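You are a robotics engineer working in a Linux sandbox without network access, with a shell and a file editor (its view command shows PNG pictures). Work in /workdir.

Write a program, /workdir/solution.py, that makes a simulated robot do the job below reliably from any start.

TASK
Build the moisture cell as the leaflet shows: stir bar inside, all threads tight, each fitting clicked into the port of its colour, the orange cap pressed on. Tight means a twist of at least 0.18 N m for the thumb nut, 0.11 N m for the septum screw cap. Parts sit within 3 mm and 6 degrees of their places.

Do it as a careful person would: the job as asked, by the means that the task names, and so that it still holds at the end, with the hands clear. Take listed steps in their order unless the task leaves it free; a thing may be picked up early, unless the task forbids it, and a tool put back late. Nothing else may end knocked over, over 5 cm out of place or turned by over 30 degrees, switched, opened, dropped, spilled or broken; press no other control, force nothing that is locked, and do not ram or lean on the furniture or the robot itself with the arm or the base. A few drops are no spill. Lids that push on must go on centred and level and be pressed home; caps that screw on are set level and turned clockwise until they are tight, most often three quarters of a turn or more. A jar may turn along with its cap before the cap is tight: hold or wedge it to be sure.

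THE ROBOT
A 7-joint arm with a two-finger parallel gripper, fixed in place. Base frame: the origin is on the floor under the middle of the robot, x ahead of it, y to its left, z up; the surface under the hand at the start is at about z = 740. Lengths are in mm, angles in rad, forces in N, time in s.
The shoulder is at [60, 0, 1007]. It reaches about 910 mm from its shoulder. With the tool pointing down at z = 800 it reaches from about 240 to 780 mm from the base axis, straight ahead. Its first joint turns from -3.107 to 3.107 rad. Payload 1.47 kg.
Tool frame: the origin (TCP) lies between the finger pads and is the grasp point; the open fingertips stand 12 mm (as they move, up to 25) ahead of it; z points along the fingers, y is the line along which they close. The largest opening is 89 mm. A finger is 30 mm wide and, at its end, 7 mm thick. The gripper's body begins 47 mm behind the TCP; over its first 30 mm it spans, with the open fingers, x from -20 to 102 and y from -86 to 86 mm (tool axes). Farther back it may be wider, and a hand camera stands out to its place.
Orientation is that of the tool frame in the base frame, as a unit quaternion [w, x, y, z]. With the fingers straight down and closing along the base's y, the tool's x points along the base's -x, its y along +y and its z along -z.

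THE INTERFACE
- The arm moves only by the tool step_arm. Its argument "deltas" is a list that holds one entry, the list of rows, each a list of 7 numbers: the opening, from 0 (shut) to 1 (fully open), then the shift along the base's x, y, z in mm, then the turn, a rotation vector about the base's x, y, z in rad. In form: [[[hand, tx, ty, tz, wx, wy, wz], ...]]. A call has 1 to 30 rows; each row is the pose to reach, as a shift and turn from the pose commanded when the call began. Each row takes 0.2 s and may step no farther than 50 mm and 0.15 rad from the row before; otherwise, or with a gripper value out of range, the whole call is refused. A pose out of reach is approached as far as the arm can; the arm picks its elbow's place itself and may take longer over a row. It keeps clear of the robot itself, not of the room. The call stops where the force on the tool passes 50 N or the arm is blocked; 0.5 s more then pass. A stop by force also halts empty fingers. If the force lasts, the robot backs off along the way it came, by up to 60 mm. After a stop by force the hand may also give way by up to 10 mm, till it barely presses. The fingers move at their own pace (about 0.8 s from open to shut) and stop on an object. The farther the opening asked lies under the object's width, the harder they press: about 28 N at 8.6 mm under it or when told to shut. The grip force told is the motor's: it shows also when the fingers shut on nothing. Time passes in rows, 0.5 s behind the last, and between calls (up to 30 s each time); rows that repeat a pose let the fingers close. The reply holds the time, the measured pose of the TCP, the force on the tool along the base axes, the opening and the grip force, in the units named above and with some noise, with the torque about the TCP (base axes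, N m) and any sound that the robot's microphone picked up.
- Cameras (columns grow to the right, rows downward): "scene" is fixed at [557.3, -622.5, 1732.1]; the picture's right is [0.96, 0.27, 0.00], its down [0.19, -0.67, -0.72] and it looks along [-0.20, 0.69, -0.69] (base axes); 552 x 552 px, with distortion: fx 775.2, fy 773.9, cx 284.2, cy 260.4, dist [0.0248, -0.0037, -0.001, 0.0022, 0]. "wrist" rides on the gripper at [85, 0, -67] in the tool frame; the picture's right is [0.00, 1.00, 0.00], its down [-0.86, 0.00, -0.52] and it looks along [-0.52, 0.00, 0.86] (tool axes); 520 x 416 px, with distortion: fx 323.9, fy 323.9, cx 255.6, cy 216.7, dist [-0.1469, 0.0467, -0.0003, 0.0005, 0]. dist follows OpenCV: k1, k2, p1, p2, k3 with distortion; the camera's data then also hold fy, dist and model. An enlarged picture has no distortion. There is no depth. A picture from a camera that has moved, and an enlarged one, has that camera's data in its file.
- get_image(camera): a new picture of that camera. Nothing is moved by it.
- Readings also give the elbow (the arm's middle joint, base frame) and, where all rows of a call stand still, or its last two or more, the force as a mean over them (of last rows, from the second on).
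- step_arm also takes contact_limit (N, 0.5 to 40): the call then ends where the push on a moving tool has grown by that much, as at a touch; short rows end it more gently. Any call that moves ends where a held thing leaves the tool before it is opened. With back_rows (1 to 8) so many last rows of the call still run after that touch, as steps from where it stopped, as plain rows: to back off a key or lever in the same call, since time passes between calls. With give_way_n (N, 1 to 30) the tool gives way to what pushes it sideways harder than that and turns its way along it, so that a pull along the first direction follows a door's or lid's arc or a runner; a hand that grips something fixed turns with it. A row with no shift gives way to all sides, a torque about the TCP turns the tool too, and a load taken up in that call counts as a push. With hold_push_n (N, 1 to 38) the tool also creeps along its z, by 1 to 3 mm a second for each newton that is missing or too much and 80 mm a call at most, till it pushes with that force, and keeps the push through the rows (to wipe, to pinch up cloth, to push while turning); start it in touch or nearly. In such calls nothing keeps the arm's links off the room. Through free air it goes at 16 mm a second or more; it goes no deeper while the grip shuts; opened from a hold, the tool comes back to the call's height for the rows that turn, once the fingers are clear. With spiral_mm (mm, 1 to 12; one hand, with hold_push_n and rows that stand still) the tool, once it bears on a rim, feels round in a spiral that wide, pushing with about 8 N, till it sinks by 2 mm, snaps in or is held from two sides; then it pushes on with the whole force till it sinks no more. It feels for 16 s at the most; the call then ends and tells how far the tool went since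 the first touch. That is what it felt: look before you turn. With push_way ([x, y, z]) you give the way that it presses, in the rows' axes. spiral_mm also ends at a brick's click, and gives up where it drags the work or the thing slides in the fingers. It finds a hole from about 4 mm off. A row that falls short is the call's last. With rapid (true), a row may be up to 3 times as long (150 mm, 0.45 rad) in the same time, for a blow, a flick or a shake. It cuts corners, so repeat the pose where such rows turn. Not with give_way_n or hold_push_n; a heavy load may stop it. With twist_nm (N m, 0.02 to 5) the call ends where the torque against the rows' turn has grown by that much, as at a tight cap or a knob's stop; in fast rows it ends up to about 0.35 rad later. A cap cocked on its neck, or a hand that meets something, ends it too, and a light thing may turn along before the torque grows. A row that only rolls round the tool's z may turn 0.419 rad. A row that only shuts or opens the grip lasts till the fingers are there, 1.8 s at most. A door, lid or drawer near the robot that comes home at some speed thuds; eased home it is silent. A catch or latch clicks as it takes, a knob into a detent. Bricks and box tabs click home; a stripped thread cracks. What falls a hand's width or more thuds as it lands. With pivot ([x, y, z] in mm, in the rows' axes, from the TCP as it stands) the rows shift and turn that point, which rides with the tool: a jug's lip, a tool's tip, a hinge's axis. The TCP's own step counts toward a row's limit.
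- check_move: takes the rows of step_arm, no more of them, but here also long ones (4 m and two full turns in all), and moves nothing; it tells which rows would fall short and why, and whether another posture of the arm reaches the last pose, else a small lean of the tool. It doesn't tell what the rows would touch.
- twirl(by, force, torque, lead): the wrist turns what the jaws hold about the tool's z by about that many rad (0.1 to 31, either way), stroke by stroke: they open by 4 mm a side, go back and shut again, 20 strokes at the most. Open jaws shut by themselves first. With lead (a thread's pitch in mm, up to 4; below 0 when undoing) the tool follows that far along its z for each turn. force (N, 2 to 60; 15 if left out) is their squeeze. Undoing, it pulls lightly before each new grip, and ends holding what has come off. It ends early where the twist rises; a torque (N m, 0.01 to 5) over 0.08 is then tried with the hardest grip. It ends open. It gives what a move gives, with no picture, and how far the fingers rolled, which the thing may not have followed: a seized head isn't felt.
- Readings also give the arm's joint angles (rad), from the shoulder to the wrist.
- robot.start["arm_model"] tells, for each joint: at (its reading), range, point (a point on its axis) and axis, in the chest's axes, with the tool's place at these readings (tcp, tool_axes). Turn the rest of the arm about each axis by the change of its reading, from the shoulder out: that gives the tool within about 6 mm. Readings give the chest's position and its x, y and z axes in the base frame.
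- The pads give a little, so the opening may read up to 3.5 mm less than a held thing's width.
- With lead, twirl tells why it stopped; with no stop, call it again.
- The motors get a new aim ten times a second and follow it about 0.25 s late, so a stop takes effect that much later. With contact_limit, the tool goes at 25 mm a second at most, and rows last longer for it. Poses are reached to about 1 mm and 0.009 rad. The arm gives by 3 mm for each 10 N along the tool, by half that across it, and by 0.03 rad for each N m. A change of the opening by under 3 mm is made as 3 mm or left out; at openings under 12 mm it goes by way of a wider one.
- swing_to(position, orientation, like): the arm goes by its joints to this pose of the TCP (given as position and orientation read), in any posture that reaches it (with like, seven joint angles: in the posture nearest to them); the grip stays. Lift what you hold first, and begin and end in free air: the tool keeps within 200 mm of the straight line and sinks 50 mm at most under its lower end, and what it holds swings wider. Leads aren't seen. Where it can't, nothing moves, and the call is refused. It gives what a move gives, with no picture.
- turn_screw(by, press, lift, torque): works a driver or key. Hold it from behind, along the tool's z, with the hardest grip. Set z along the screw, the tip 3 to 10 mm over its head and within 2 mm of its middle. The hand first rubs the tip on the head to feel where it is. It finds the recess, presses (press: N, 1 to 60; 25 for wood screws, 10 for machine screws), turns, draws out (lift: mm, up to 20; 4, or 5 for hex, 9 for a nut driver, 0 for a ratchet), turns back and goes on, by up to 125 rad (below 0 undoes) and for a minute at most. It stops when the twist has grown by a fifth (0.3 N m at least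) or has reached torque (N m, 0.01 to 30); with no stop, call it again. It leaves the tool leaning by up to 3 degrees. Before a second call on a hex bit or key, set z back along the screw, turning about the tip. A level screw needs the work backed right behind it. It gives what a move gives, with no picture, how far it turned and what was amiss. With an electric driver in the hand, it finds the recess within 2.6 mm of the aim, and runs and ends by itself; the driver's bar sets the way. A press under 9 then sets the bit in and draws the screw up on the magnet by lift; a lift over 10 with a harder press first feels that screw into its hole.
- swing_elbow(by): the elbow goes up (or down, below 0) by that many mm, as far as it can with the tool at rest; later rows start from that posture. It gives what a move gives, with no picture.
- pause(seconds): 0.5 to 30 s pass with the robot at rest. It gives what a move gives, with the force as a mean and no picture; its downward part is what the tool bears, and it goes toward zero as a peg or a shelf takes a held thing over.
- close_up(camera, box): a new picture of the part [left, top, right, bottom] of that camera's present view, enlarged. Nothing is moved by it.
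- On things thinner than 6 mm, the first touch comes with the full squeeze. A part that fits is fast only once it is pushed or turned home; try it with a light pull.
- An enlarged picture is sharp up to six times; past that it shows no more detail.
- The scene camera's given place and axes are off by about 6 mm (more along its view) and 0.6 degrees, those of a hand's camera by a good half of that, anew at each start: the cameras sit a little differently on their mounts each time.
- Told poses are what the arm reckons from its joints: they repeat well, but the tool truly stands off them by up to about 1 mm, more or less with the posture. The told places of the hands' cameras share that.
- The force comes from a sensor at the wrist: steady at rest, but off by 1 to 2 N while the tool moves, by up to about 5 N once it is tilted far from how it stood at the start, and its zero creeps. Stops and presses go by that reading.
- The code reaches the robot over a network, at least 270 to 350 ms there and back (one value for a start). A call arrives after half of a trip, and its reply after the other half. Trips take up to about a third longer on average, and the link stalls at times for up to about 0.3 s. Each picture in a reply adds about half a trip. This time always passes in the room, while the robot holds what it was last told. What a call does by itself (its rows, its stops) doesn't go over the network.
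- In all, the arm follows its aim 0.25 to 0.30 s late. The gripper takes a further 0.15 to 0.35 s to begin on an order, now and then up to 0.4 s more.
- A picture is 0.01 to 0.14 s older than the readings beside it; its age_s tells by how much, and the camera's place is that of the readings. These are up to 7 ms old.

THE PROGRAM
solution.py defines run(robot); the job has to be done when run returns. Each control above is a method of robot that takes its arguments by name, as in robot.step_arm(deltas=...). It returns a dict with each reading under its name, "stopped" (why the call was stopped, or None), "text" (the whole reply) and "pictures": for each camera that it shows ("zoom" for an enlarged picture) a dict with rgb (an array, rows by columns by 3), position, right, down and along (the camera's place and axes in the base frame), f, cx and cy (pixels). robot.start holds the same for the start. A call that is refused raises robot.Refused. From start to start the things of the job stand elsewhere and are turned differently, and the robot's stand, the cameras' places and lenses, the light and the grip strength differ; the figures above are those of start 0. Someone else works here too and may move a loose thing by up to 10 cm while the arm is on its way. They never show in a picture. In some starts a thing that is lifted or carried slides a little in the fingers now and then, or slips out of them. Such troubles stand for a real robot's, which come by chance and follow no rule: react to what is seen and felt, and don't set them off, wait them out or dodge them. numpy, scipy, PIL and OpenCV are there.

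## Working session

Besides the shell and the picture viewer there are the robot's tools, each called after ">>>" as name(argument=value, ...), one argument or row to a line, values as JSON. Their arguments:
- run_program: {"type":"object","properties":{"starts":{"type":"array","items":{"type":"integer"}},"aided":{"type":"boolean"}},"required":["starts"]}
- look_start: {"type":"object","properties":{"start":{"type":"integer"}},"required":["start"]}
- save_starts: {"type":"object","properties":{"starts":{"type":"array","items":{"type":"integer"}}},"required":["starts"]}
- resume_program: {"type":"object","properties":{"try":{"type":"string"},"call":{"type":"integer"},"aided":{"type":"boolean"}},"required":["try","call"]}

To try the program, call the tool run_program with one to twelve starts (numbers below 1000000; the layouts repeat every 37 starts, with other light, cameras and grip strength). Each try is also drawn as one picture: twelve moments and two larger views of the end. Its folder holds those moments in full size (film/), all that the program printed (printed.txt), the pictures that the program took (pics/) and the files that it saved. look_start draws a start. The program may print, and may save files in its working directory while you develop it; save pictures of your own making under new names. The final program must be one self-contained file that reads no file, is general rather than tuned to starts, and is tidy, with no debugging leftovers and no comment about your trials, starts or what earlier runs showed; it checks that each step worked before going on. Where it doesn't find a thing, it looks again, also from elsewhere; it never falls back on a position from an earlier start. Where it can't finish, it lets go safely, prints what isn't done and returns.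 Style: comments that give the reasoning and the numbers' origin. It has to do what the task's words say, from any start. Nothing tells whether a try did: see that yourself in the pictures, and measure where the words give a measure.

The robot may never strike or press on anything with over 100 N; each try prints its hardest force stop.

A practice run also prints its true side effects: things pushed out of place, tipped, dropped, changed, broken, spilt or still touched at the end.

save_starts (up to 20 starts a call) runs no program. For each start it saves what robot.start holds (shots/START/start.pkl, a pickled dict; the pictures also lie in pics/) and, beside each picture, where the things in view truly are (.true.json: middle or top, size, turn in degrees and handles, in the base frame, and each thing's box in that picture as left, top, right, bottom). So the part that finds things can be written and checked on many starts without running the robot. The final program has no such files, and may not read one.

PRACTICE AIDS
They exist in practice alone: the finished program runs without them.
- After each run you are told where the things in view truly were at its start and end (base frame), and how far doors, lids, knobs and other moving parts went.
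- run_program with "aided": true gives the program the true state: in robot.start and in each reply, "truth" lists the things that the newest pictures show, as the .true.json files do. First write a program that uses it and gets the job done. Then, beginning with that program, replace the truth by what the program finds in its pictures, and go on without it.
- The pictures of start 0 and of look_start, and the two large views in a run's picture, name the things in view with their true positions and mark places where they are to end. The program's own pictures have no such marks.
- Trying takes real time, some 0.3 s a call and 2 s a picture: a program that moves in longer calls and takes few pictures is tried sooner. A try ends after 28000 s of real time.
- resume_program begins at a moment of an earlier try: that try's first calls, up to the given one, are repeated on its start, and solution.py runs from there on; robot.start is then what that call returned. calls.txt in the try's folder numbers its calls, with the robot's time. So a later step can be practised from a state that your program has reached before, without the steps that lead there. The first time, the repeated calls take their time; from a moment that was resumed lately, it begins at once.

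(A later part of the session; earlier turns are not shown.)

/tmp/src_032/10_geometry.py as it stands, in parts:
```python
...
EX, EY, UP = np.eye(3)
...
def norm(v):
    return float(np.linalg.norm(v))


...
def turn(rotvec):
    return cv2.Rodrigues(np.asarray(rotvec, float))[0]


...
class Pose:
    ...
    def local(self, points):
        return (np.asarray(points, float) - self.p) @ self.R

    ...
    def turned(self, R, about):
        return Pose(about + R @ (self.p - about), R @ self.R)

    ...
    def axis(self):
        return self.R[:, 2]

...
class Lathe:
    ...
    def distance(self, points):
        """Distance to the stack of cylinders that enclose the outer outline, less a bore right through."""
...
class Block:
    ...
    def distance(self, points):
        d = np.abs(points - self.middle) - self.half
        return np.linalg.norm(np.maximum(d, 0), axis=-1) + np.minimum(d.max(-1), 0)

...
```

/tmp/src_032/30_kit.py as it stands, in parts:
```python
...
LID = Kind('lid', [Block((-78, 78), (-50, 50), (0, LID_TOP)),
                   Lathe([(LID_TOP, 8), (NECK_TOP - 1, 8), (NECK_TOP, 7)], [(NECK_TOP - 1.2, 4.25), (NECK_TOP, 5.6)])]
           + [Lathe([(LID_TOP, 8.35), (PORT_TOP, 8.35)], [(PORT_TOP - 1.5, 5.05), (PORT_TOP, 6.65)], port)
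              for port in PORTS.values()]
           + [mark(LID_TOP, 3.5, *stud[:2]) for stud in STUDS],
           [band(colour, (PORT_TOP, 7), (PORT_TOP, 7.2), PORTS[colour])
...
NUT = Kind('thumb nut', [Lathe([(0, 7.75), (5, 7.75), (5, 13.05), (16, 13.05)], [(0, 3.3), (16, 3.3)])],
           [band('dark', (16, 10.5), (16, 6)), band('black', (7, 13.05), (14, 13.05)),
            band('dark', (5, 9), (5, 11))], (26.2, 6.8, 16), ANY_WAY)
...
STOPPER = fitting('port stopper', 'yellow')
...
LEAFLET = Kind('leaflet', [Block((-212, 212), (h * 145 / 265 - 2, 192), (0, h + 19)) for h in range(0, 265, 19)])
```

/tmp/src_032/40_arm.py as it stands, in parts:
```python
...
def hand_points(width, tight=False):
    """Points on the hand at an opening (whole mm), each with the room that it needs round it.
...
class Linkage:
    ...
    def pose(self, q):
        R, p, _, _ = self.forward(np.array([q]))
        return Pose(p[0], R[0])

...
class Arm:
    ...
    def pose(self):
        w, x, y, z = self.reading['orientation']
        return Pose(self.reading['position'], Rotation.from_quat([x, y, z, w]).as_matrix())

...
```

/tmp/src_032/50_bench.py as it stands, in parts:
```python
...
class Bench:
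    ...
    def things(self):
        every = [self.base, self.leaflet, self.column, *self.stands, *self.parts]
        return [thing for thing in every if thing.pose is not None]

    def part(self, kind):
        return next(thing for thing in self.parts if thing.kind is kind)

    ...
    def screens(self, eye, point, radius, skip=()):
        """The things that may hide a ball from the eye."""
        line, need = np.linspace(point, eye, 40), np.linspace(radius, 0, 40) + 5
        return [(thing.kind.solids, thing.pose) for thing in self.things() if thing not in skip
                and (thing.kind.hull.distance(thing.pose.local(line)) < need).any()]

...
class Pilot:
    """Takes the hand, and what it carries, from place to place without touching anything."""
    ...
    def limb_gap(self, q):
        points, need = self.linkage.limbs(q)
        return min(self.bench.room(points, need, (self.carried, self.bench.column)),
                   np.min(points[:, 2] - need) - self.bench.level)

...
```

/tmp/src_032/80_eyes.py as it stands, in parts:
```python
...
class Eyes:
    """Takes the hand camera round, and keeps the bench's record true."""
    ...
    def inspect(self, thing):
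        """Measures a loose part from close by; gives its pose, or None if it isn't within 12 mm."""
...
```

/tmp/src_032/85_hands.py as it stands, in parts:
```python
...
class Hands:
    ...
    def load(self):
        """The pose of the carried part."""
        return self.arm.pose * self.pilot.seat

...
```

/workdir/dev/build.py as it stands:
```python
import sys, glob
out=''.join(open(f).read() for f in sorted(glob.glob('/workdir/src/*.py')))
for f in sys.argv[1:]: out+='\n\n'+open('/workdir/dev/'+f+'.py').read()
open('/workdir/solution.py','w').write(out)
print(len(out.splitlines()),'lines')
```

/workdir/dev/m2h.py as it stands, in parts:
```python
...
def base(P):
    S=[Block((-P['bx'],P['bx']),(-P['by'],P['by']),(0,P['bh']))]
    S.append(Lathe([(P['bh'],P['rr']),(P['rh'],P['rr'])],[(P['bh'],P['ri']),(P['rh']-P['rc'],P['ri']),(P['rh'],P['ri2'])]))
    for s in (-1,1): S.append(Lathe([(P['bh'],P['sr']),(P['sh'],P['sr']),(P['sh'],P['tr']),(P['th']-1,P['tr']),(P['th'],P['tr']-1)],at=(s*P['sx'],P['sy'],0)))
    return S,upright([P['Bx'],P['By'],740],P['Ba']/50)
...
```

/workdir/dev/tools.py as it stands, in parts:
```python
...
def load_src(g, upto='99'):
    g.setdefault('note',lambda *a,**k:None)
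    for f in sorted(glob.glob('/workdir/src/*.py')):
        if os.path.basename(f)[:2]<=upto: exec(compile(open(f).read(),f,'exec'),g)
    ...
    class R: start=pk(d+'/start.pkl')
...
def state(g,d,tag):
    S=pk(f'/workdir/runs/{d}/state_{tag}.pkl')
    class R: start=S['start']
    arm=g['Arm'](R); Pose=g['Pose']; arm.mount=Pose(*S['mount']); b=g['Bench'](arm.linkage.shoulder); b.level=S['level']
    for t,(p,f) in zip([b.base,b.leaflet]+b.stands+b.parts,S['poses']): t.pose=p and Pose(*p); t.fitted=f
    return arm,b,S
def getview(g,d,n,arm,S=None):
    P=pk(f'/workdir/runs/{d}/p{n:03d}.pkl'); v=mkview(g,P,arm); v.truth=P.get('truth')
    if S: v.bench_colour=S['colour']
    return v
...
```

```bash
cd /workdir/runs; sed -n 268,288p 033_start23/log.txt | cut -c1-230; echo; sed -n 72,120p 033_start24/log.txt | cut -c1-250
```

```text
193 step_arm (1, array([0.  , 0.14, 0.12, 0.03, 0.  , 0.  , 0.  ]), {}) t 355.8 p [478.4, 407.4, 915.8] F [0.1, -0.5, -0.7] T [0.08, 0.02, 0.0] w 16.0 27.2 2.1s
194 step_arm (1, array([0.  , 0.11, 0.11, 0.02, 0.  , 0.  , 0.  ]), {}) t 356.8 p [478.4, 407.5, 915.8] F [0.1, -0.5, -0.8] T [0.07, 0.02, 0.0] w 16.0 28.1 2.2s
195 step_arm (10, array([  0.  ,  -0.  ,  -0.  , -24.41,   0.  ,   0.  ,   0.  ]), {'contact_limit': 4.0}) t 359.9 p [479.8, 407.8, 894.2] F [0.0, -0.8, 0.9] T [0.15, 0.07, 0.02] w 16.0 28.0 stopped in row 10: the force on the too
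# touch 0.81 [-0.1  -0.3   1.7   0.08  0.05  0.02]
196 step_arm (2, array([0.29, 0.  , 0.  , 0.  , 0.  , 0.  , 0.  ]), {}) t 361.5 p [479.8, 407.8, 894.2] F [0.01, -0.58, 0.67] T [0.08, 0.01, 0.0] w 25.9 0.1 3.6s
197 step_arm (5, array([ 0.29,  0.  ,  0.  , 12.  ,  0.  ,  0.  ,  0.  ]), {}) t 363.4 p [479.5, 407.6, 906.5] F [0.0, -0.4, 0.6] T [0.07, 0.0, -0.01] w 26.4 0.1 2.3s
198 step_arm (1, array([ 0.29,  0.  ,  0.  , 30.  ,  0.  ,  0.  ,  0.  ]), {}) t 364.6 p [478.9, 407.5, 936.9] F [-0.1, -0.5, 0.8] T [0.08, -0.01, 0.0] w 26.4 0.0 1.5s
199 close_up None
# sight base [-0.32 -0.25  0.06] 0.68
# on cell lid [1.36 0.2  1.17] [0.7  0.36 0.06 0.03 0.01]
truth [('cell lid', array([  0.47,   2.02, 124.28]), 0)]
=== STATE 04 call 199
# DONE lid
# plan thumb nut (np.float64(2.374999999999999), np.float64(3.5176835331129754), np.float64(1.3422657926530567e-14), array([ 0.,  0., -1.]), array([0. , 0. , 8.8]))
200 step_arm (2, array([0.45, 0.  , 0.  , 0.  , 0.  , 0.  , 0.  ]), {}) t 367.1 p [479.0, 407.7, 936.3] F [-0.05, -0.48, 0.65] T [0.08, -0.03, -0.01] w 40.0 0.1 2.9s
201 swing_to {} t 369.4 p [513.5, 443.1, 891.6] F [-0.9, -0.5, 2.2] T [0.0, 0.0, -0.02] w 40.3 0.1 q [0.777, 0.639, -0.007, 1.361, 0.012, 1.15, 1.304] dq 0.78 stops so far: 1, the hardest at 50 N stopped: the force on the tool pas
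# TROUBLE the arm stopped on its way (the force on the tool passed its limit at 50 N (the readings are from after the stop); the commanded pose is now the measured one)
202 close_up None
# sight base [-0.11  0.05  0.01] 0.7
# on cell lid [1.07 0.21 0.91] [0.63 0.21 0.01 0.01 0.  ]
# plan thumb nut (np.float64(2.374999999999999), np.float64(3.5176835331129754), np.float64(1.3422657926530567e-14), array([ 0.,  0., -1.]), array([0. , 0. , 8.8]))

46 close_up None
# sight base [-0.58  0.14 -0.03] 0.75
# on cell glass cell [ 1.   -0.13 -0.09] [0.48 0.48 0.27 0.24 0.2 ]
truth [('glass cell', array([ 0.24,  0.87, 71.35]), 0)]
=== STATE 01 call 46
# DONE glass cell
# plan stir bar (np.float64(3.9567113341212377), np.float64(2.343733552534399), np.float64(0.015535913459258933), array([-0.98,  0.  ,  0.2 ]), array([ 0.,  0., 12.]))
47 step_arm (2, array([0.17, 0.  , 0.  , 0.  , 0.  , 0.  , 0.  ]), {}) t 108.2 p [529.2, 49.2, 904.9] F [0.19, -0.03, -0.04] T [0.01, 0.02, 0.01] w 14.8 0.0 6.2s
48 swing_to {} t 111.7 p [477.9, 160.5, 901.8] F [0.1, -0.2, 0.0] T [0.04, 0.01, 0.01] w 14.8 0.0 q [0.234, -0.021, 0.094, 2.276, 0.129, 0.846, -0.18] dq 0.09 5.9s
49 swing_to {} t 115.2 p [403.3, 246.4, 897.8] F [0.2, 0.5, 0.0] T [-0.07, 0.01, 0.01] w 14.8 0.1 q [0.463, -0.124, 0.091, 2.419, 0.264, 0.768, 1.878] dq 0.09 5.2s
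50 swing_to {} t 116.5 p [404.0, 246.7, 827.2] F [0.2, 0.2, -0.3] T [-0.03, 0.02, 0.01] w 14.8 0.1 q [0.469, 0.037, 0.101, 2.478, 0.326, 0.555, 1.806] dq 0.10 2.5s
51 close_up None
# inspect stir bar [-0.25  0.37  0.  ] 0.85 0.5
52 step_arm (2, array([  0.17,  -0.77,   6.18, -29.75,  -0.  ,  -0.  ,  -0.03]), {}) t 118.4 p [403.2, 252.9, 797.7] F [0.2, 0.5, -0.3] T [-0.06, 0.02, 0.02] w 14.8 0.0 2.9s
53 step_arm (7, array([  0.17,  -0.  ,  -0.  , -30.25,   0.  ,   0.  ,   0.  ]), {'contact_limit': 4.0}) t 120.9 p [404.0, 252.5, 771.1] F [-0.1, 0.2, 0.3] T [-0.07, -0.02, -0.01] w 14.8 0.1 stopped in row 7: the force on the tool changed by as much 
# TROUBLE the fingers met something on their way to the stir bar
54 step_arm (2, array([ 0.17,  0.  ,  0.  , 45.  ,  0.  ,  0.  ,  0.  ]), {}) t 122.4 p [402.9, 252.8, 816.2] F [0.3, 0.3, -0.1] T [-0.03, 0.03, 0.01] w 14.8 0.1 2.9s
55 swing_to {} t 125.8 p [460.0, 189.0, 865.1] F [0.2, 0.4, 0.0] T [-0.06, 0.03, 0.01] w 14.8 0.0 q [0.429, 0.021, -0.007, 2.349, 0.079, 0.716, 0.052] dq 0.01 6.2s
56 swing_to {} t 128.8 p [506.0, 87.4, 921.6] F [0.2, -0.1, 0.2] T [0.02, 0.02, 0.01] w 14.8 0.0 q [0.33, -0.024, -0.075, 2.218, -0.187, 0.916, -1.731] dq 0.08 5.0s
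57 close_up None
# sight base [ 0.43 -0.62  0.02] 0.69
# on cell glass cell [0.61 0.2  0.8 ] [0.4  0.33 0.25 0.21 0.18]
# plan stir bar (np.float64(3.9567113341212377), np.float64(2.3283813386299563), np.float64(0.015743590264550182), array([-0.98,  0.  , -0.2 ]), array([ 0.,  0., 13.]))
58 step_arm (2, array([0.17, 0.  , 0.  , 0.  , 0.  , 0.  , 0.  ]), {}) t 132.5 p [505.9, 87.7, 921.6] F [0.3, -0.15, 0.17] T [0.05, 0.04, 0.01] w 14.8 0.1 4.0s
59 swing_to {} t 134.4 p [403.4, 248.0, 826.9] F [0.1, 0.2, -0.4] T [-0.01, 0.0, 0.02] w 14.8 0.0 q [0.482, 0.035, 0.094, 2.482, 0.323, 0.55, -1.306] dq 0.09 2.3s
60 close_up None
# inspect stir bar [-0.26 -0.2   0.  ] 0.77 0.68
61 step_arm (1, array([  0.17,  -0.33,   4.69, -29.45,   0.  ,  -0.  ,   0.  ]), {}) t 136.0 p [403.4, 251.5, 797.6] F [0.1, 0.4, -0.2] T [-0.04, 0.01, 0.02] w 14.8 0.2 1.4s
62 step_arm (1, array([ 0.17, -0.16,  0.55, -0.08,  0.  ,  0.  ,  0.  ]), {}) t 137.1 p [402.7, 252.1, 798.0] F [0.3, 0.4, 0.0] T [-0.05, 0.04, 0.02] w 14.8 0.0 1.7s
63 step_arm (7, array([  0.17,  -0.  ,  -0.  , -30.55,   0.  ,   0.  ,   0.  ]), {'contact_limit': 4.0}) t 139.6 p [403.9, 252.0, 771.5] F [0.1, 0.2, 0.2] T [-0.03, -0.01, 0.01] w 14.8 0.0 stopped in row 7: the force on the tool changed by as much as
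# TROUBLE the fingers met something on their way to the stir bar
64 step_arm (2, array([ 0.17,  0.  ,  0.  , 45.  ,  0.  ,  0.  ,  0.  ]), {}) t 141.9 p [404.1, 252.4, 815.2] F [-0.1, 0.3, -0.3] T [-0.02, -0.03, -0.01] w 14.8 0.0 2.9s
65 swing_to {} t 144.4 p [506.0, 87.9, 920.6] F [0.1, -0.1, 0.3] T [0.02, 0.02, 0.0] w 14.8 0.0 q [0.384, -0.023, -0.129, 2.22, -0.187, 0.913, -1.728] dq 0.13 2.5s
66 close_up None
# sight base [ 0.14 -0.6  -0.02] 0.69
# on cell glass cell [0.7  0.14 0.57] [0.4  0.33 0.25 0.22 0.18]
# plan stir bar (np.float64(5.2933537053858775), np.float64(2.0685658021370505), np.float64(0.047910479368976695), array([-0.92,  0.  ,  0.38]), array([ 3.,  0., 16.]))
67 step_arm (2, array([0.17, 0.  , 0.  , 0.  , 0.  , 0.  , 0.  ]), {}) t 149.3 p [505.0, 87.8, 921.7] F [0.09, -0.36, 0.08] T [0.09, -0.02, 0.01] w 14.8 0.0 4.4s
68 swing_to {} t 154.0 p [403.0, 240.7, 826.6] F [0.1, 0.7, -0.5] T [-0.07, 0.01, 0.02] w 14.8 0.0 q [0.471, 0.012, 0.045, 2.532, 0.735, 0.532, 1.417] dq 0.04 5.0s
69 close_up None
# inspect stir bar [0.18 0.17 0.  ] 0.84 0.45
70 step_arm (1, array([  0.17,   0.27,  11.51, -27.56,  -0.  ,  -0.  ,  -0.  ]), {}) t 156.5 p [403.9, 251.9, 799.3] F [0.1, 0.5, -0.5] T [-0.04, 0.0, 0.01] w 14.8 0.0 2.3s
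71 step_arm (1, array([ 0.17, -0.37,  0.2 , -0.11,  0.  ,  0.  ,  0.  ]), {}) t 157.5 p [403.9, 252.0, 799.3] F [0.0, 0.4, -0.3] T [-0.03, -0.01, 0.0] w 14.8 0.0 1.2s
72 step_arm (7, array([  0.17,  -0.  ,  -0.  , -30.26,   0.  ,   0.  ,   0.  ]), {'contact_limit': 4.0}) t 160.4 p [404.1, 251.9, 771.2] F [-0.4, -1.0, 1.3] T [-0.02, -0.05, -0.01] w 14.8 0.0 stopped in row 7: the force on the tool changed by as much
73 step_arm (1, array([ 0.17, -0.48,  0.22,  0.03,  0.  ,  0.  ,  0.  ]), {}) t 161.5 p [403.9, 251.9, 771.2] F [-0.1, 0.6, -0.6] T [-0.06, -0.04, 0.0] w 14.8 0.0 2.3s
74 step_arm (2, array([0., 0., 0., 0., 0., 0., 0.]), {}) t 163.4 p [403.4, 251.9, 771.5] F [-0.05, 0.48, -0.31] T [-0.06, -0.02, 0.01] w 7.2 28.1 3.3s
75 close_up None
# in hand [1.63 0.32 0.87] [-0.    0.11 -0.  ] 0.58
76 step_arm (2, array([ 0.,  0.,  0., 45.,  0.,  0.,  0.]), {}) t 166.1 p [403.3, 253.3, 816.0] F [-0.1, 0.5, -0.9] T [-0.03, -0.02, 0.0] w 7.2 27.7 4.0s
```

```bash
cd /workdir/dev; cat > t72.py <<'E'
from tools import *
load_src(globals())
arm,b,S=state(globals(),'033_start23','04')
P=Pilot(arm,b)
def rep(q,w):
    q=np.array(q); tool=arm.linkage.pose(q); pts,need=hand_points(round(w))
    W=tool(pts)
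    out=[]
    for t in b.things():
        own=t.pose.local(W); d=np.min([s.distance(own) for s in t.kind.solids],axis=0); k=d.argmin()
        if d[k]<45: out.append((t.kind.name,round(d[k],1),pts[k].round().tolist(),own[k].round().tolist()))
    print(tool.p.round(1),tool.R[:,0].round(2),tool.axis.round(2),'limb',round(P.limb_gap(q),1)); [print('   ',o) for o in out]
rep([0.777,0.639,-0.007,1.361,0.012,1.15,1.304],40)
rep([0.789,0.841,-0.016,1.171,0.012,1.127,2.087],40)
for t in b.things(): print(t.kind.name,b.base.pose.local(t.pose.p).round(),round(t.pose.yaw-b.base.pose.yaw,2)) if t.kind in (LEAFLET,NUT,LID) else 0
print(b.base.pose.p,b.base.pose.yaw)
E
python t72.py; grep -n " swing_to" ../runs/033_start23/log.txt | awk -F: '$1>250 && $1<300' | cut -c1-200
```

```text
[513.3 444.  891.6] [ 0.86 -0.51 -0.01] [-0.01 -0.   -1.  ] limb 40.0
    ('base', np.float64(40.8), [16.0, 30.0, 17.0], [21.0, 24.0, 135.0])
    ('lid', np.float64(0.6), [4.0, 20.0, 24.0], [7.0, 31.0, 19.0])
    ('seal ring', np.float64(18.6), [12.0, 20.0, 24.0], [15.0, 33.0, 31.0])
    ('glass cell', np.float64(21.5), [12.0, 20.0, 24.0], [15.0, 33.0, 94.0])
[538.6 472.9 840.7] [ 0.25 -0.97 -0.  ] [ 0.  0. -1.] limb 40.0
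    ('base', np.float64(26.7), [88.0, 15.0, -54.0], [64.0, 30.0, 155.0])
    ('lid', np.float64(-0.6), [16.0, 45.0, -18.0], [-13.0, 42.0, 9.0])
    ('seal ring', np.float64(0.5), [16.0, 41.0, -9.0], [-11.0, 45.0, 12.0])
    ('glass cell', np.float64(5.5), [16.0, 41.0, -9.0], [-11.0, 45.0, 75.0])
leaflet [ -4. 203.   0.] -0.15
lid [  0.   0. 110.] 0.0
thumb nut [ -2. 135.  -0.] 0.26
thumb nut [106. -93.  -0.] -0.25
[479.24 407.9  739.72] -0.7843780975424947
251:179 swing_to {} t 335.5 p [288.3, 386.3, 914.8] F [0.1, -0.5, 0.6] T [0.08, 0.01, 0.0] w 30.1 0.2 q [0.998, -0.007, 0.038, 2.206, -0.002, 0.942, 2.44] dq 0.04 2.8s
252:180 swing_to {} t 336.7 p [288.6, 386.5, 844.4] F [0.0, -0.4, 0.5] T [0.05, -0.01, 0.0] w 30.1 0.1 q [0.99, 0.113, 0.047, 2.286, -0.01, 0.744, 2.445] dq 0.05 1.5s
261:187 swing_to {} t 347.0 p [288.6, 385.8, 914.0] F [0.1, -0.3, -1.1] T [0.06, 0.02, 0.0] w 16.0 28.6 q [1.031, -0.01, 0.005, 2.215, 0.0, 0.934, 2.436] dq 0.01 5.6s
262:188 swing_to {} t 350.2 p [478.4, 408.4, 943.7] F [-0.1, -0.5, -1.0] T [0.09, -0.01, 0.0] w 16.0 28.2 q [0.778, 0.403, -0.009, 1.58, 0.005, 1.159, 0.51] dq 0.01 9.2s
283:201 swing_to {} t 369.4 p [513.5, 443.1, 891.6] F [-0.9, -0.5, 2.2] T [0.0, 0.0, -0.02] w 40.3 0.1 q [0.777, 0.639, -0.007, 1.361, 0.012, 1.15, 1.304] dq 0.78 stops so far: 1, the hardest at 50 N 
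292:206 swing_to {} t 375.9 p [538.9, 471.6, 839.5] F [2.0, 0.4, 9.3] T [-0.11, 0.31, 0.02] w 40.3 0.0 q [0.789, 0.841, -0.016, 1.171, 0.012, 1.127, 2.087] dq 0.02 stops so far: 1, the hardest at 50 N
```

```bash
cd /workdir/runs; sed -n 438,480p 032_start21/calls.txt | tr '\n' ';'; echo; sed -n 574,612p 033_start21/log.txt | cut -c1-200
```

```text
438 1203.8 s swing_to;439 1204.1 s close_up;440 1207.0 s swing_to;441 1208.8 s step_arm;442 1211.7 s step_arm;443 1214.5 s step_arm;444 1214.8 s close_up;445 1216.9 s step_arm;446 1218.6 s swing_to;447 1220.0 s swing_to;448 1221.5 s step_arm;449 1222.0 s close_up;450 1223.9 s step_arm;451 1225.0 s step_arm;452 1227.5 s step_arm;453 1228.6 s step_arm;454 1231.5 s step_arm;455 1232.7 s step_arm;456 1234.0 s step_arm;457 1235.2 s step_arm;458 1237.1 s step_arm;459 1239.4 s step_arm;460 1241.2 s step_arm;461 1242.9 s step_arm;462 1243.2 s close_up;463 1250.3 s step_arm;464 1252.3 s swing_to;465 1254.5 s step_arm;466 1254.9 s close_up;467 1256.2 s step_arm;468 1260.4 s step_arm;469 1266.8 s step_arm;470 1268.1 s step_arm;471 1269.8 s step_arm;472 1272.8 s swing_to;473 1275.7 s swing_to;474 1277.9 s step_arm;475 1278.2 s close_up;476 1283.0 s step_arm;477 1285.1 s step_arm;478 1287.1 s swing_to;479 1289.1 s step_arm;480 1289.5 s close_up;
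# sight lid [ 0.16 -0.36  0.04] 0.91
# on cell electrode [-0.01  0.    0.09] [0.54 0.54 0.3  0.16 0.1 ]
truth [('platinum electrode', array([-26.17,   8.42, 121.62]), 0)]
=== STATE 13 call 394
# DONE electrode
# plan port stopper None
# park port stopper
395 step_arm (2, array([0.72, 0.  , 0.  , 0.  , 0.  , 0.  , 0.  ]), {}) t 1101.5 p [461.2, 438.8, 988.0] F [-0.24, -0.19, -0.59] T [0.01, -0.04, -0.01] w 64.4 0.0 27.5s
396 swing_to {} t 1104.2 p [588.6, 418.2, 995.3] F [-0.5, 0.3, -0.4] T [-0.04, -0.08, -0.01] w 64.7 0.0 q [0.757, 0.642, -0.026, 1.103, -0.213, 1.283, 1.143] dq 0.02 6.5s
397 swing_to {} t 1105.7 p [627.4, 449.0, 854.6] F [-0.6, 0.5, -0.2] T [-0.07, -0.1, -0.03] w 64.4 0.0 q [0.75, 0.963, -0.035, 0.956, -0.216, 1.115, 1.173] dq 0.03 4.3s
398 step_arm (1, array([  0.72,   1.2 ,   0.14, -14.16,   0.  ,  -0.  ,  -0.  ]), {}) t 1107.0 p [629.2, 449.4, 841.0] F [0.1, 0.5, -0.6] T [-0.06, -0.03, 0.0] w 64.7 0.0 3.5s
399 close_up None
# inspect port stopper [0.23 0.16 0.  ] 0.86 0.74
400 step_arm (2, array([  0.72,   6.57,  -2.67, -29.62,  -0.  ,   0.  ,  -0.  ]), {}) t 1108.9 p [635.9, 447.3, 812.0] F [-0.4, 0.2, 0.1] T [-0.01, -0.07, -0.01] w 64.7 0.0 4.2s
401 step_arm (1, array([ 0.72, -0.08, -0.34, -0.31,  0.  ,  0.  ,  0.  ]), {}) t 1110.7 p [636.3, 445.7, 811.6] F [-0.5, 0.4, -0.1] T [-0.06, -0.1, -0.02] w 64.7 0.1 4.8s
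402 step_arm (1, array([ 0.72, -0.19,  0.31, -0.07,  0.  ,  0.  ,  0.  ]), {}) t 1111.7 p [636.2, 445.8, 811.5] F [-0.4, 0.3, -0.2] T [-0.05, -0.08, -0.01] w 64.7 0.1 2.6s
403 step_arm (10, array([  0.72,  -0.  ,  -0.  , -45.12,   0.  ,   0.  ,   0.  ]), {'contact_limit': 4.0}) t 1114.6 p [636.2, 446.9, 766.1] F [-0.3, 0.4, -0.1] T [-0.07, -0.06, -0.01] w 64.4 0.1 7.6s
404 step_arm (2, array([0.45, 0.  , 0.  , 0.  , 0.  , 0.  , 0.  ]), {}) t 1117.0 p [636.6, 446.8, 766.6] F [-0.46, 0.32, 0.34] T [-0.03, -0.11, 0.0] w 49.5 27.5 8.1s
405 close_up None
# in hand [ 0.35 -0.1  -0.56] [-0. -0. -0.] 0.83
406 step_arm (3, array([ 0.45,  0.  ,  0.  , 75.  ,  0.  ,  0.  ,  0.  ]), {}) t 1119.3 p [635.0, 445.7, 838.8] F [-0.2, 0.0, -0.6] T [0.0, -0.06, 0.0] w 49.5 27.1 7.2s
407 swing_to {} t 1122.2 p [595.1, 414.8, 980.2] F [-0.4, 0.3, -0.4] T [-0.05, -0.08, -0.01] w 49.5 27.1 q [0.756, 0.656, -0.042, 1.124, -0.204, 1.248, 1.14] dq 0.01 10.5s
408 swing_to {} t 1124.0 p [459.2, 389.4, 981.5] F [-0.4, 0.3, -0.1] T [-0.05, -0.07, -0.01] w 49.5 27.9 q [0.866, 0.216, -0.009, 1.766, -0.26, 1.084, 1.321] dq 0.01 6.7s
409 swing_to {} t 1125.8 p [314.5, 310.7, 931.9] F [-0.4, 0.1, -0.5] T [-0.01, -0.08, -0.01] w 49.5 27.5 q [0.92, -0.23, 0.073, 2.417, -0.286, 0.908, 1.491] dq 0.07 6.8s
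410 swing_to {} t 1127.4 p [314.7, 310.7, 791.9] F [-0.3, 0.3, -0.3] T [-0.04, -0.06, -0.01] w 49.5 28.0 q [0.857, 0.089, 0.087, 2.541, -0.543, 0.492, 1.745] dq 0.09 6.4s
411 close_up None
# in hand [ 0.2  -0.12 -0.46] [-0.   -0.01 -0.  ] 0.79
412 step_arm (4, array([  0.45,   0.35,  -0.37, -19.85,  -0.  ,   0.  ,  -0.  ]), {'contact_limit': 7}) t 1129.9 p [315.5, 310.1, 772.0] F [-0.3, 0.3, -0.4] T [-0.04, -0.07, -0.01] w 49.5 27.4 8.0s
413 step_arm (1, array([ 0.45, -0.23,  0.18,  0.1 ,  0.  ,  0.  ,  0.  ]), {}) t 1131.0 p [315.3, 310.0, 772.1] F [-0.2, 0.3, -0.2] T [-0.04, -0.05, -0.01] w 49.5 26.9 3.8s
414 step_arm (1, array([ 0.45, -0.07,  0.15,  0.04,  0.  ,  0.  ,  0.  ]), {}) t 1132.0 p [315.3, 310.0, 772.0] F [-0.4, 0.3, -0.4] T [-0.03, -0.07, 0.0] w 49.5 27.1 3.9s
415 step_arm (4, array([ 0.45, -0.  , -0.  , -9.  ,  0.  ,  0.  ,  0.  ]), {'contact_limit': 4.0}) t 1133.8 p [315.7, 310.5, 766.6] F [-0.4, 0.2, -0.2] T [-0.01, -0.07, -0.02] w 49.5 27.7 stopped in r
416 step_arm (2, array([0.68, 0.  , 0.  , 0.  , 0.  , 0.  , 0.  ]), {}) t 1135.9 p [315.8, 310.5, 766.5] F [-0.37, 0.21, -0.18] T [-0.02, -0.08, -0.02] w 60.5 0.0 7.0s
417 step_arm (5, array([ 0.68,  0.  ,  0.  , 12.  ,  0.  ,  0.  ,  0.  ]), {}) t 1137.7 p [315.4, 310.6, 778.6] F [-0.5, 0.2, -0.3] T [-0.02, -0.1, -0.02] w 60.5 0.0 5.0s
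418 step_arm (1, array([ 0.68,  0.  ,  0.  , 30.  ,  0.  ,  0.  ,  0.  ]), {}) t 1138.8 p [314.6, 309.7, 808.6] F [-0.5, 0.4, -0.4] T [-0.07, -0.1, -0.01] w 60.5 0.0 2.7s
# plan port stopper (np.float64(4.01238241867941), np.float64(4.401275890997977e-10), np.float64(0.9543402512450995), array([-1.,  0., -0.]), array([-6.,  0., 32.]))
419 step_arm (2, array([0.34, 0.  , 0.  , 0.  , 0.  , 0.  , 0.  ]), {}) t 1141.2 p [314.7, 310.2, 808.5] F [-0.5, 0.41, -0.33] T [-0.05, -0.1, -0.01] w 30.4 0.0 5.8s
420 swing_to {} t 1144.2 p [304.4, 308.1, 826.7] F [-0.2, -0.1, -0.6] T [0.01, -0.04, 0.01] w 30.4 0.0 q [0.778, -0.012, 0.122, 2.51, 0.005, 0.641, -0.009] dq 0.12 6.9s
421 close_up None
# inspect port stopper [-2.12  1.92  0.  ] 0.75 0.7
```

```bash
cd /workdir/dev; sed -i "1s/.*/SKIP=(DRAIN,); RESUME='033_start21\/state_13'/" y1.py; python build.py hook y1; python - <<'E'
import json,glob,numpy as np
fs=sorted(glob.glob('/workdir/runs/032_start21/pics/*_zoom.json'))[-11:]
for f in fs:
    j=json.load(open(f)); print(f[-13:],{k:np.round(v,2).tolist() for k,v in j.items() if k in('position','right','along')})
E
```

```text
2642 lines
495_zoom.json {'position': [522.7, 377.1, 1034.4], 'right': [-0.71, -0.7, 0.01], 'along': [-0.37, 0.36, -0.85]}
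508_zoom.json {'position': [521.6, 377.8, 1058.2], 'right': [-0.71, -0.7, -0.0], 'along': [-0.36, 0.37, -0.86]}
512_zoom.json {'position': [698.6, 394.9, 921.4], 'right': [-0.48, -0.88, -0.0], 'along': [-0.45, 0.25, -0.86]}
521_zoom.json {'position': [537.3, 468.1, 939.1], 'right': [0.35, 0.94, -0.0], 'along': [0.48, -0.18, -0.86]}
527_zoom.json {'position': [547.5, 474.1, 939.6], 'right': [0.48, 0.88, -0.0], 'along': [0.45, -0.25, -0.86]}
536_zoom.json {'position': [704.1, 388.8, 894.3], 'right': [-0.48, -0.88, 0.0], 'along': [-0.45, 0.24, -0.86]}
541_zoom.json {'position': [701.7, 388.0, 940.2], 'right': [-0.49, -0.87, 0.0], 'along': [-0.45, 0.25, -0.86]}
549_zoom.json {'position': [691.6, 370.3, 937.3], 'right': [-0.66, -0.76, 0.0], 'along': [-0.39, 0.34, -0.85]}
558_zoom.json {'position': [560.5, 482.4, 953.1], 'right': [0.65, 0.76, 0.0], 'along': [0.39, -0.34, -0.86]}
566_zoom.json {'position': [693.5, 364.4, 903.1], 'right': [-0.65, -0.76, -0.01], 'along': [-0.54, 0.47, -0.7]}
576_zoom.json {'position': [565.9, 474.4, 944.8], 'right': [0.66, 0.76, 0.0], 'along': [0.22, -0.19, -0.96]}
```

>>> resume_program(
  try="032_start21",
  call=462,
  aided=true,
)

```text
start 21: the program ran to its end; ended at 1350 s after 60 calls; force stops 0; side effects: none; picture: runs/034_start21/film.png
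truly, at the start (base frame, mm): glass cell middle [269.0, 375.0, 776.0], turned 0.0 degrees; cell stir bar middle [419.0, 620.0, 744.0], turned 87.0 degrees; seal ring middle [124.0, 742.0, 746.0], turned 165.0 degrees; cell lid middle [410.0, 257.0, 754.0], turned -46.0 degrees; septum middle [390.0, 643.0, 748.0], turned -152.0 degrees; sieve cartridge middle [587.0, 300.0, 769.0], turned 136.0 degrees; thumb nut middle [562.0, 266.0, 748.0], turned -155.0 degrees; thumb nut middle [180.0, 476.0, 748.0], turned 160.0 degrees; septum screw cap middle [339.0, 543.0, 750.0], turned -148.0 degrees; platinum electrode middle [652.0, 262.0, 798.0], turned -39.0 degrees; dosing tip middle [729.0, 199.0, 795.0], turned -39.0 degrees; drain tube middle [691.0, 230.0, 795.0], turned -39.0 degrees; port stopper middle [630.0, 450.0, 748.0], turned 49.0 degrees; drying tube middle [643.0, 374.0, 750.0], turned -170.0 degrees; drying tube cap middle [839.0, 320.0, 753.0], turned 164.0 degrees; sieve stand middle [490.0, 151.0, 753.0], turned -45.0 degrees
truly, at the end (base frame, mm): glass cell middle [480.0, 408.0, 811.0], turned -45.0 degrees; cell lid middle [480.0, 409.0, 864.0], turned -45.0 degrees; septum middle [479.0, 409.0, 879.0], turned 34.0 degrees; thumb nut middle [448.0, 468.0, 868.0], turned 122.0 degrees; thumb nut middle [539.0, 378.0, 868.0], turned 105.0 degrees; septum screw cap middle [480.0, 409.0, 880.0], turned -161.0 degrees; platinum electrode middle [467.0, 434.0, 862.0], turned -1.0 degrees; dosing tip middle [504.0, 396.0, 859.0], turned 72.0 degrees; drain tube middle [690.0, 230.0, 795.0], turned -39.0 degrees; port stopper middle [475.0, 381.0, 877.0], turned -49.0 degrees; drying tube middle [500.0, 428.0, 886.0], turned -74.0 degrees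; drying tube cap middle [500.0, 428.0, 922.0], turned -78.0 degrees; electrode holder stand middle [690.0, 230.0, 772.0], turned -39.0 degrees; moisture cell leaflet middle [667.0, 628.0, 873.0], turned -45.0 degrees; sieve stand middle [490.0, 151.0, 753.0], turned -45.0 degrees; stopper stand middle [621.0, 168.0, 754.0], turned -45.0 degrees
The moisture cell is built.
```

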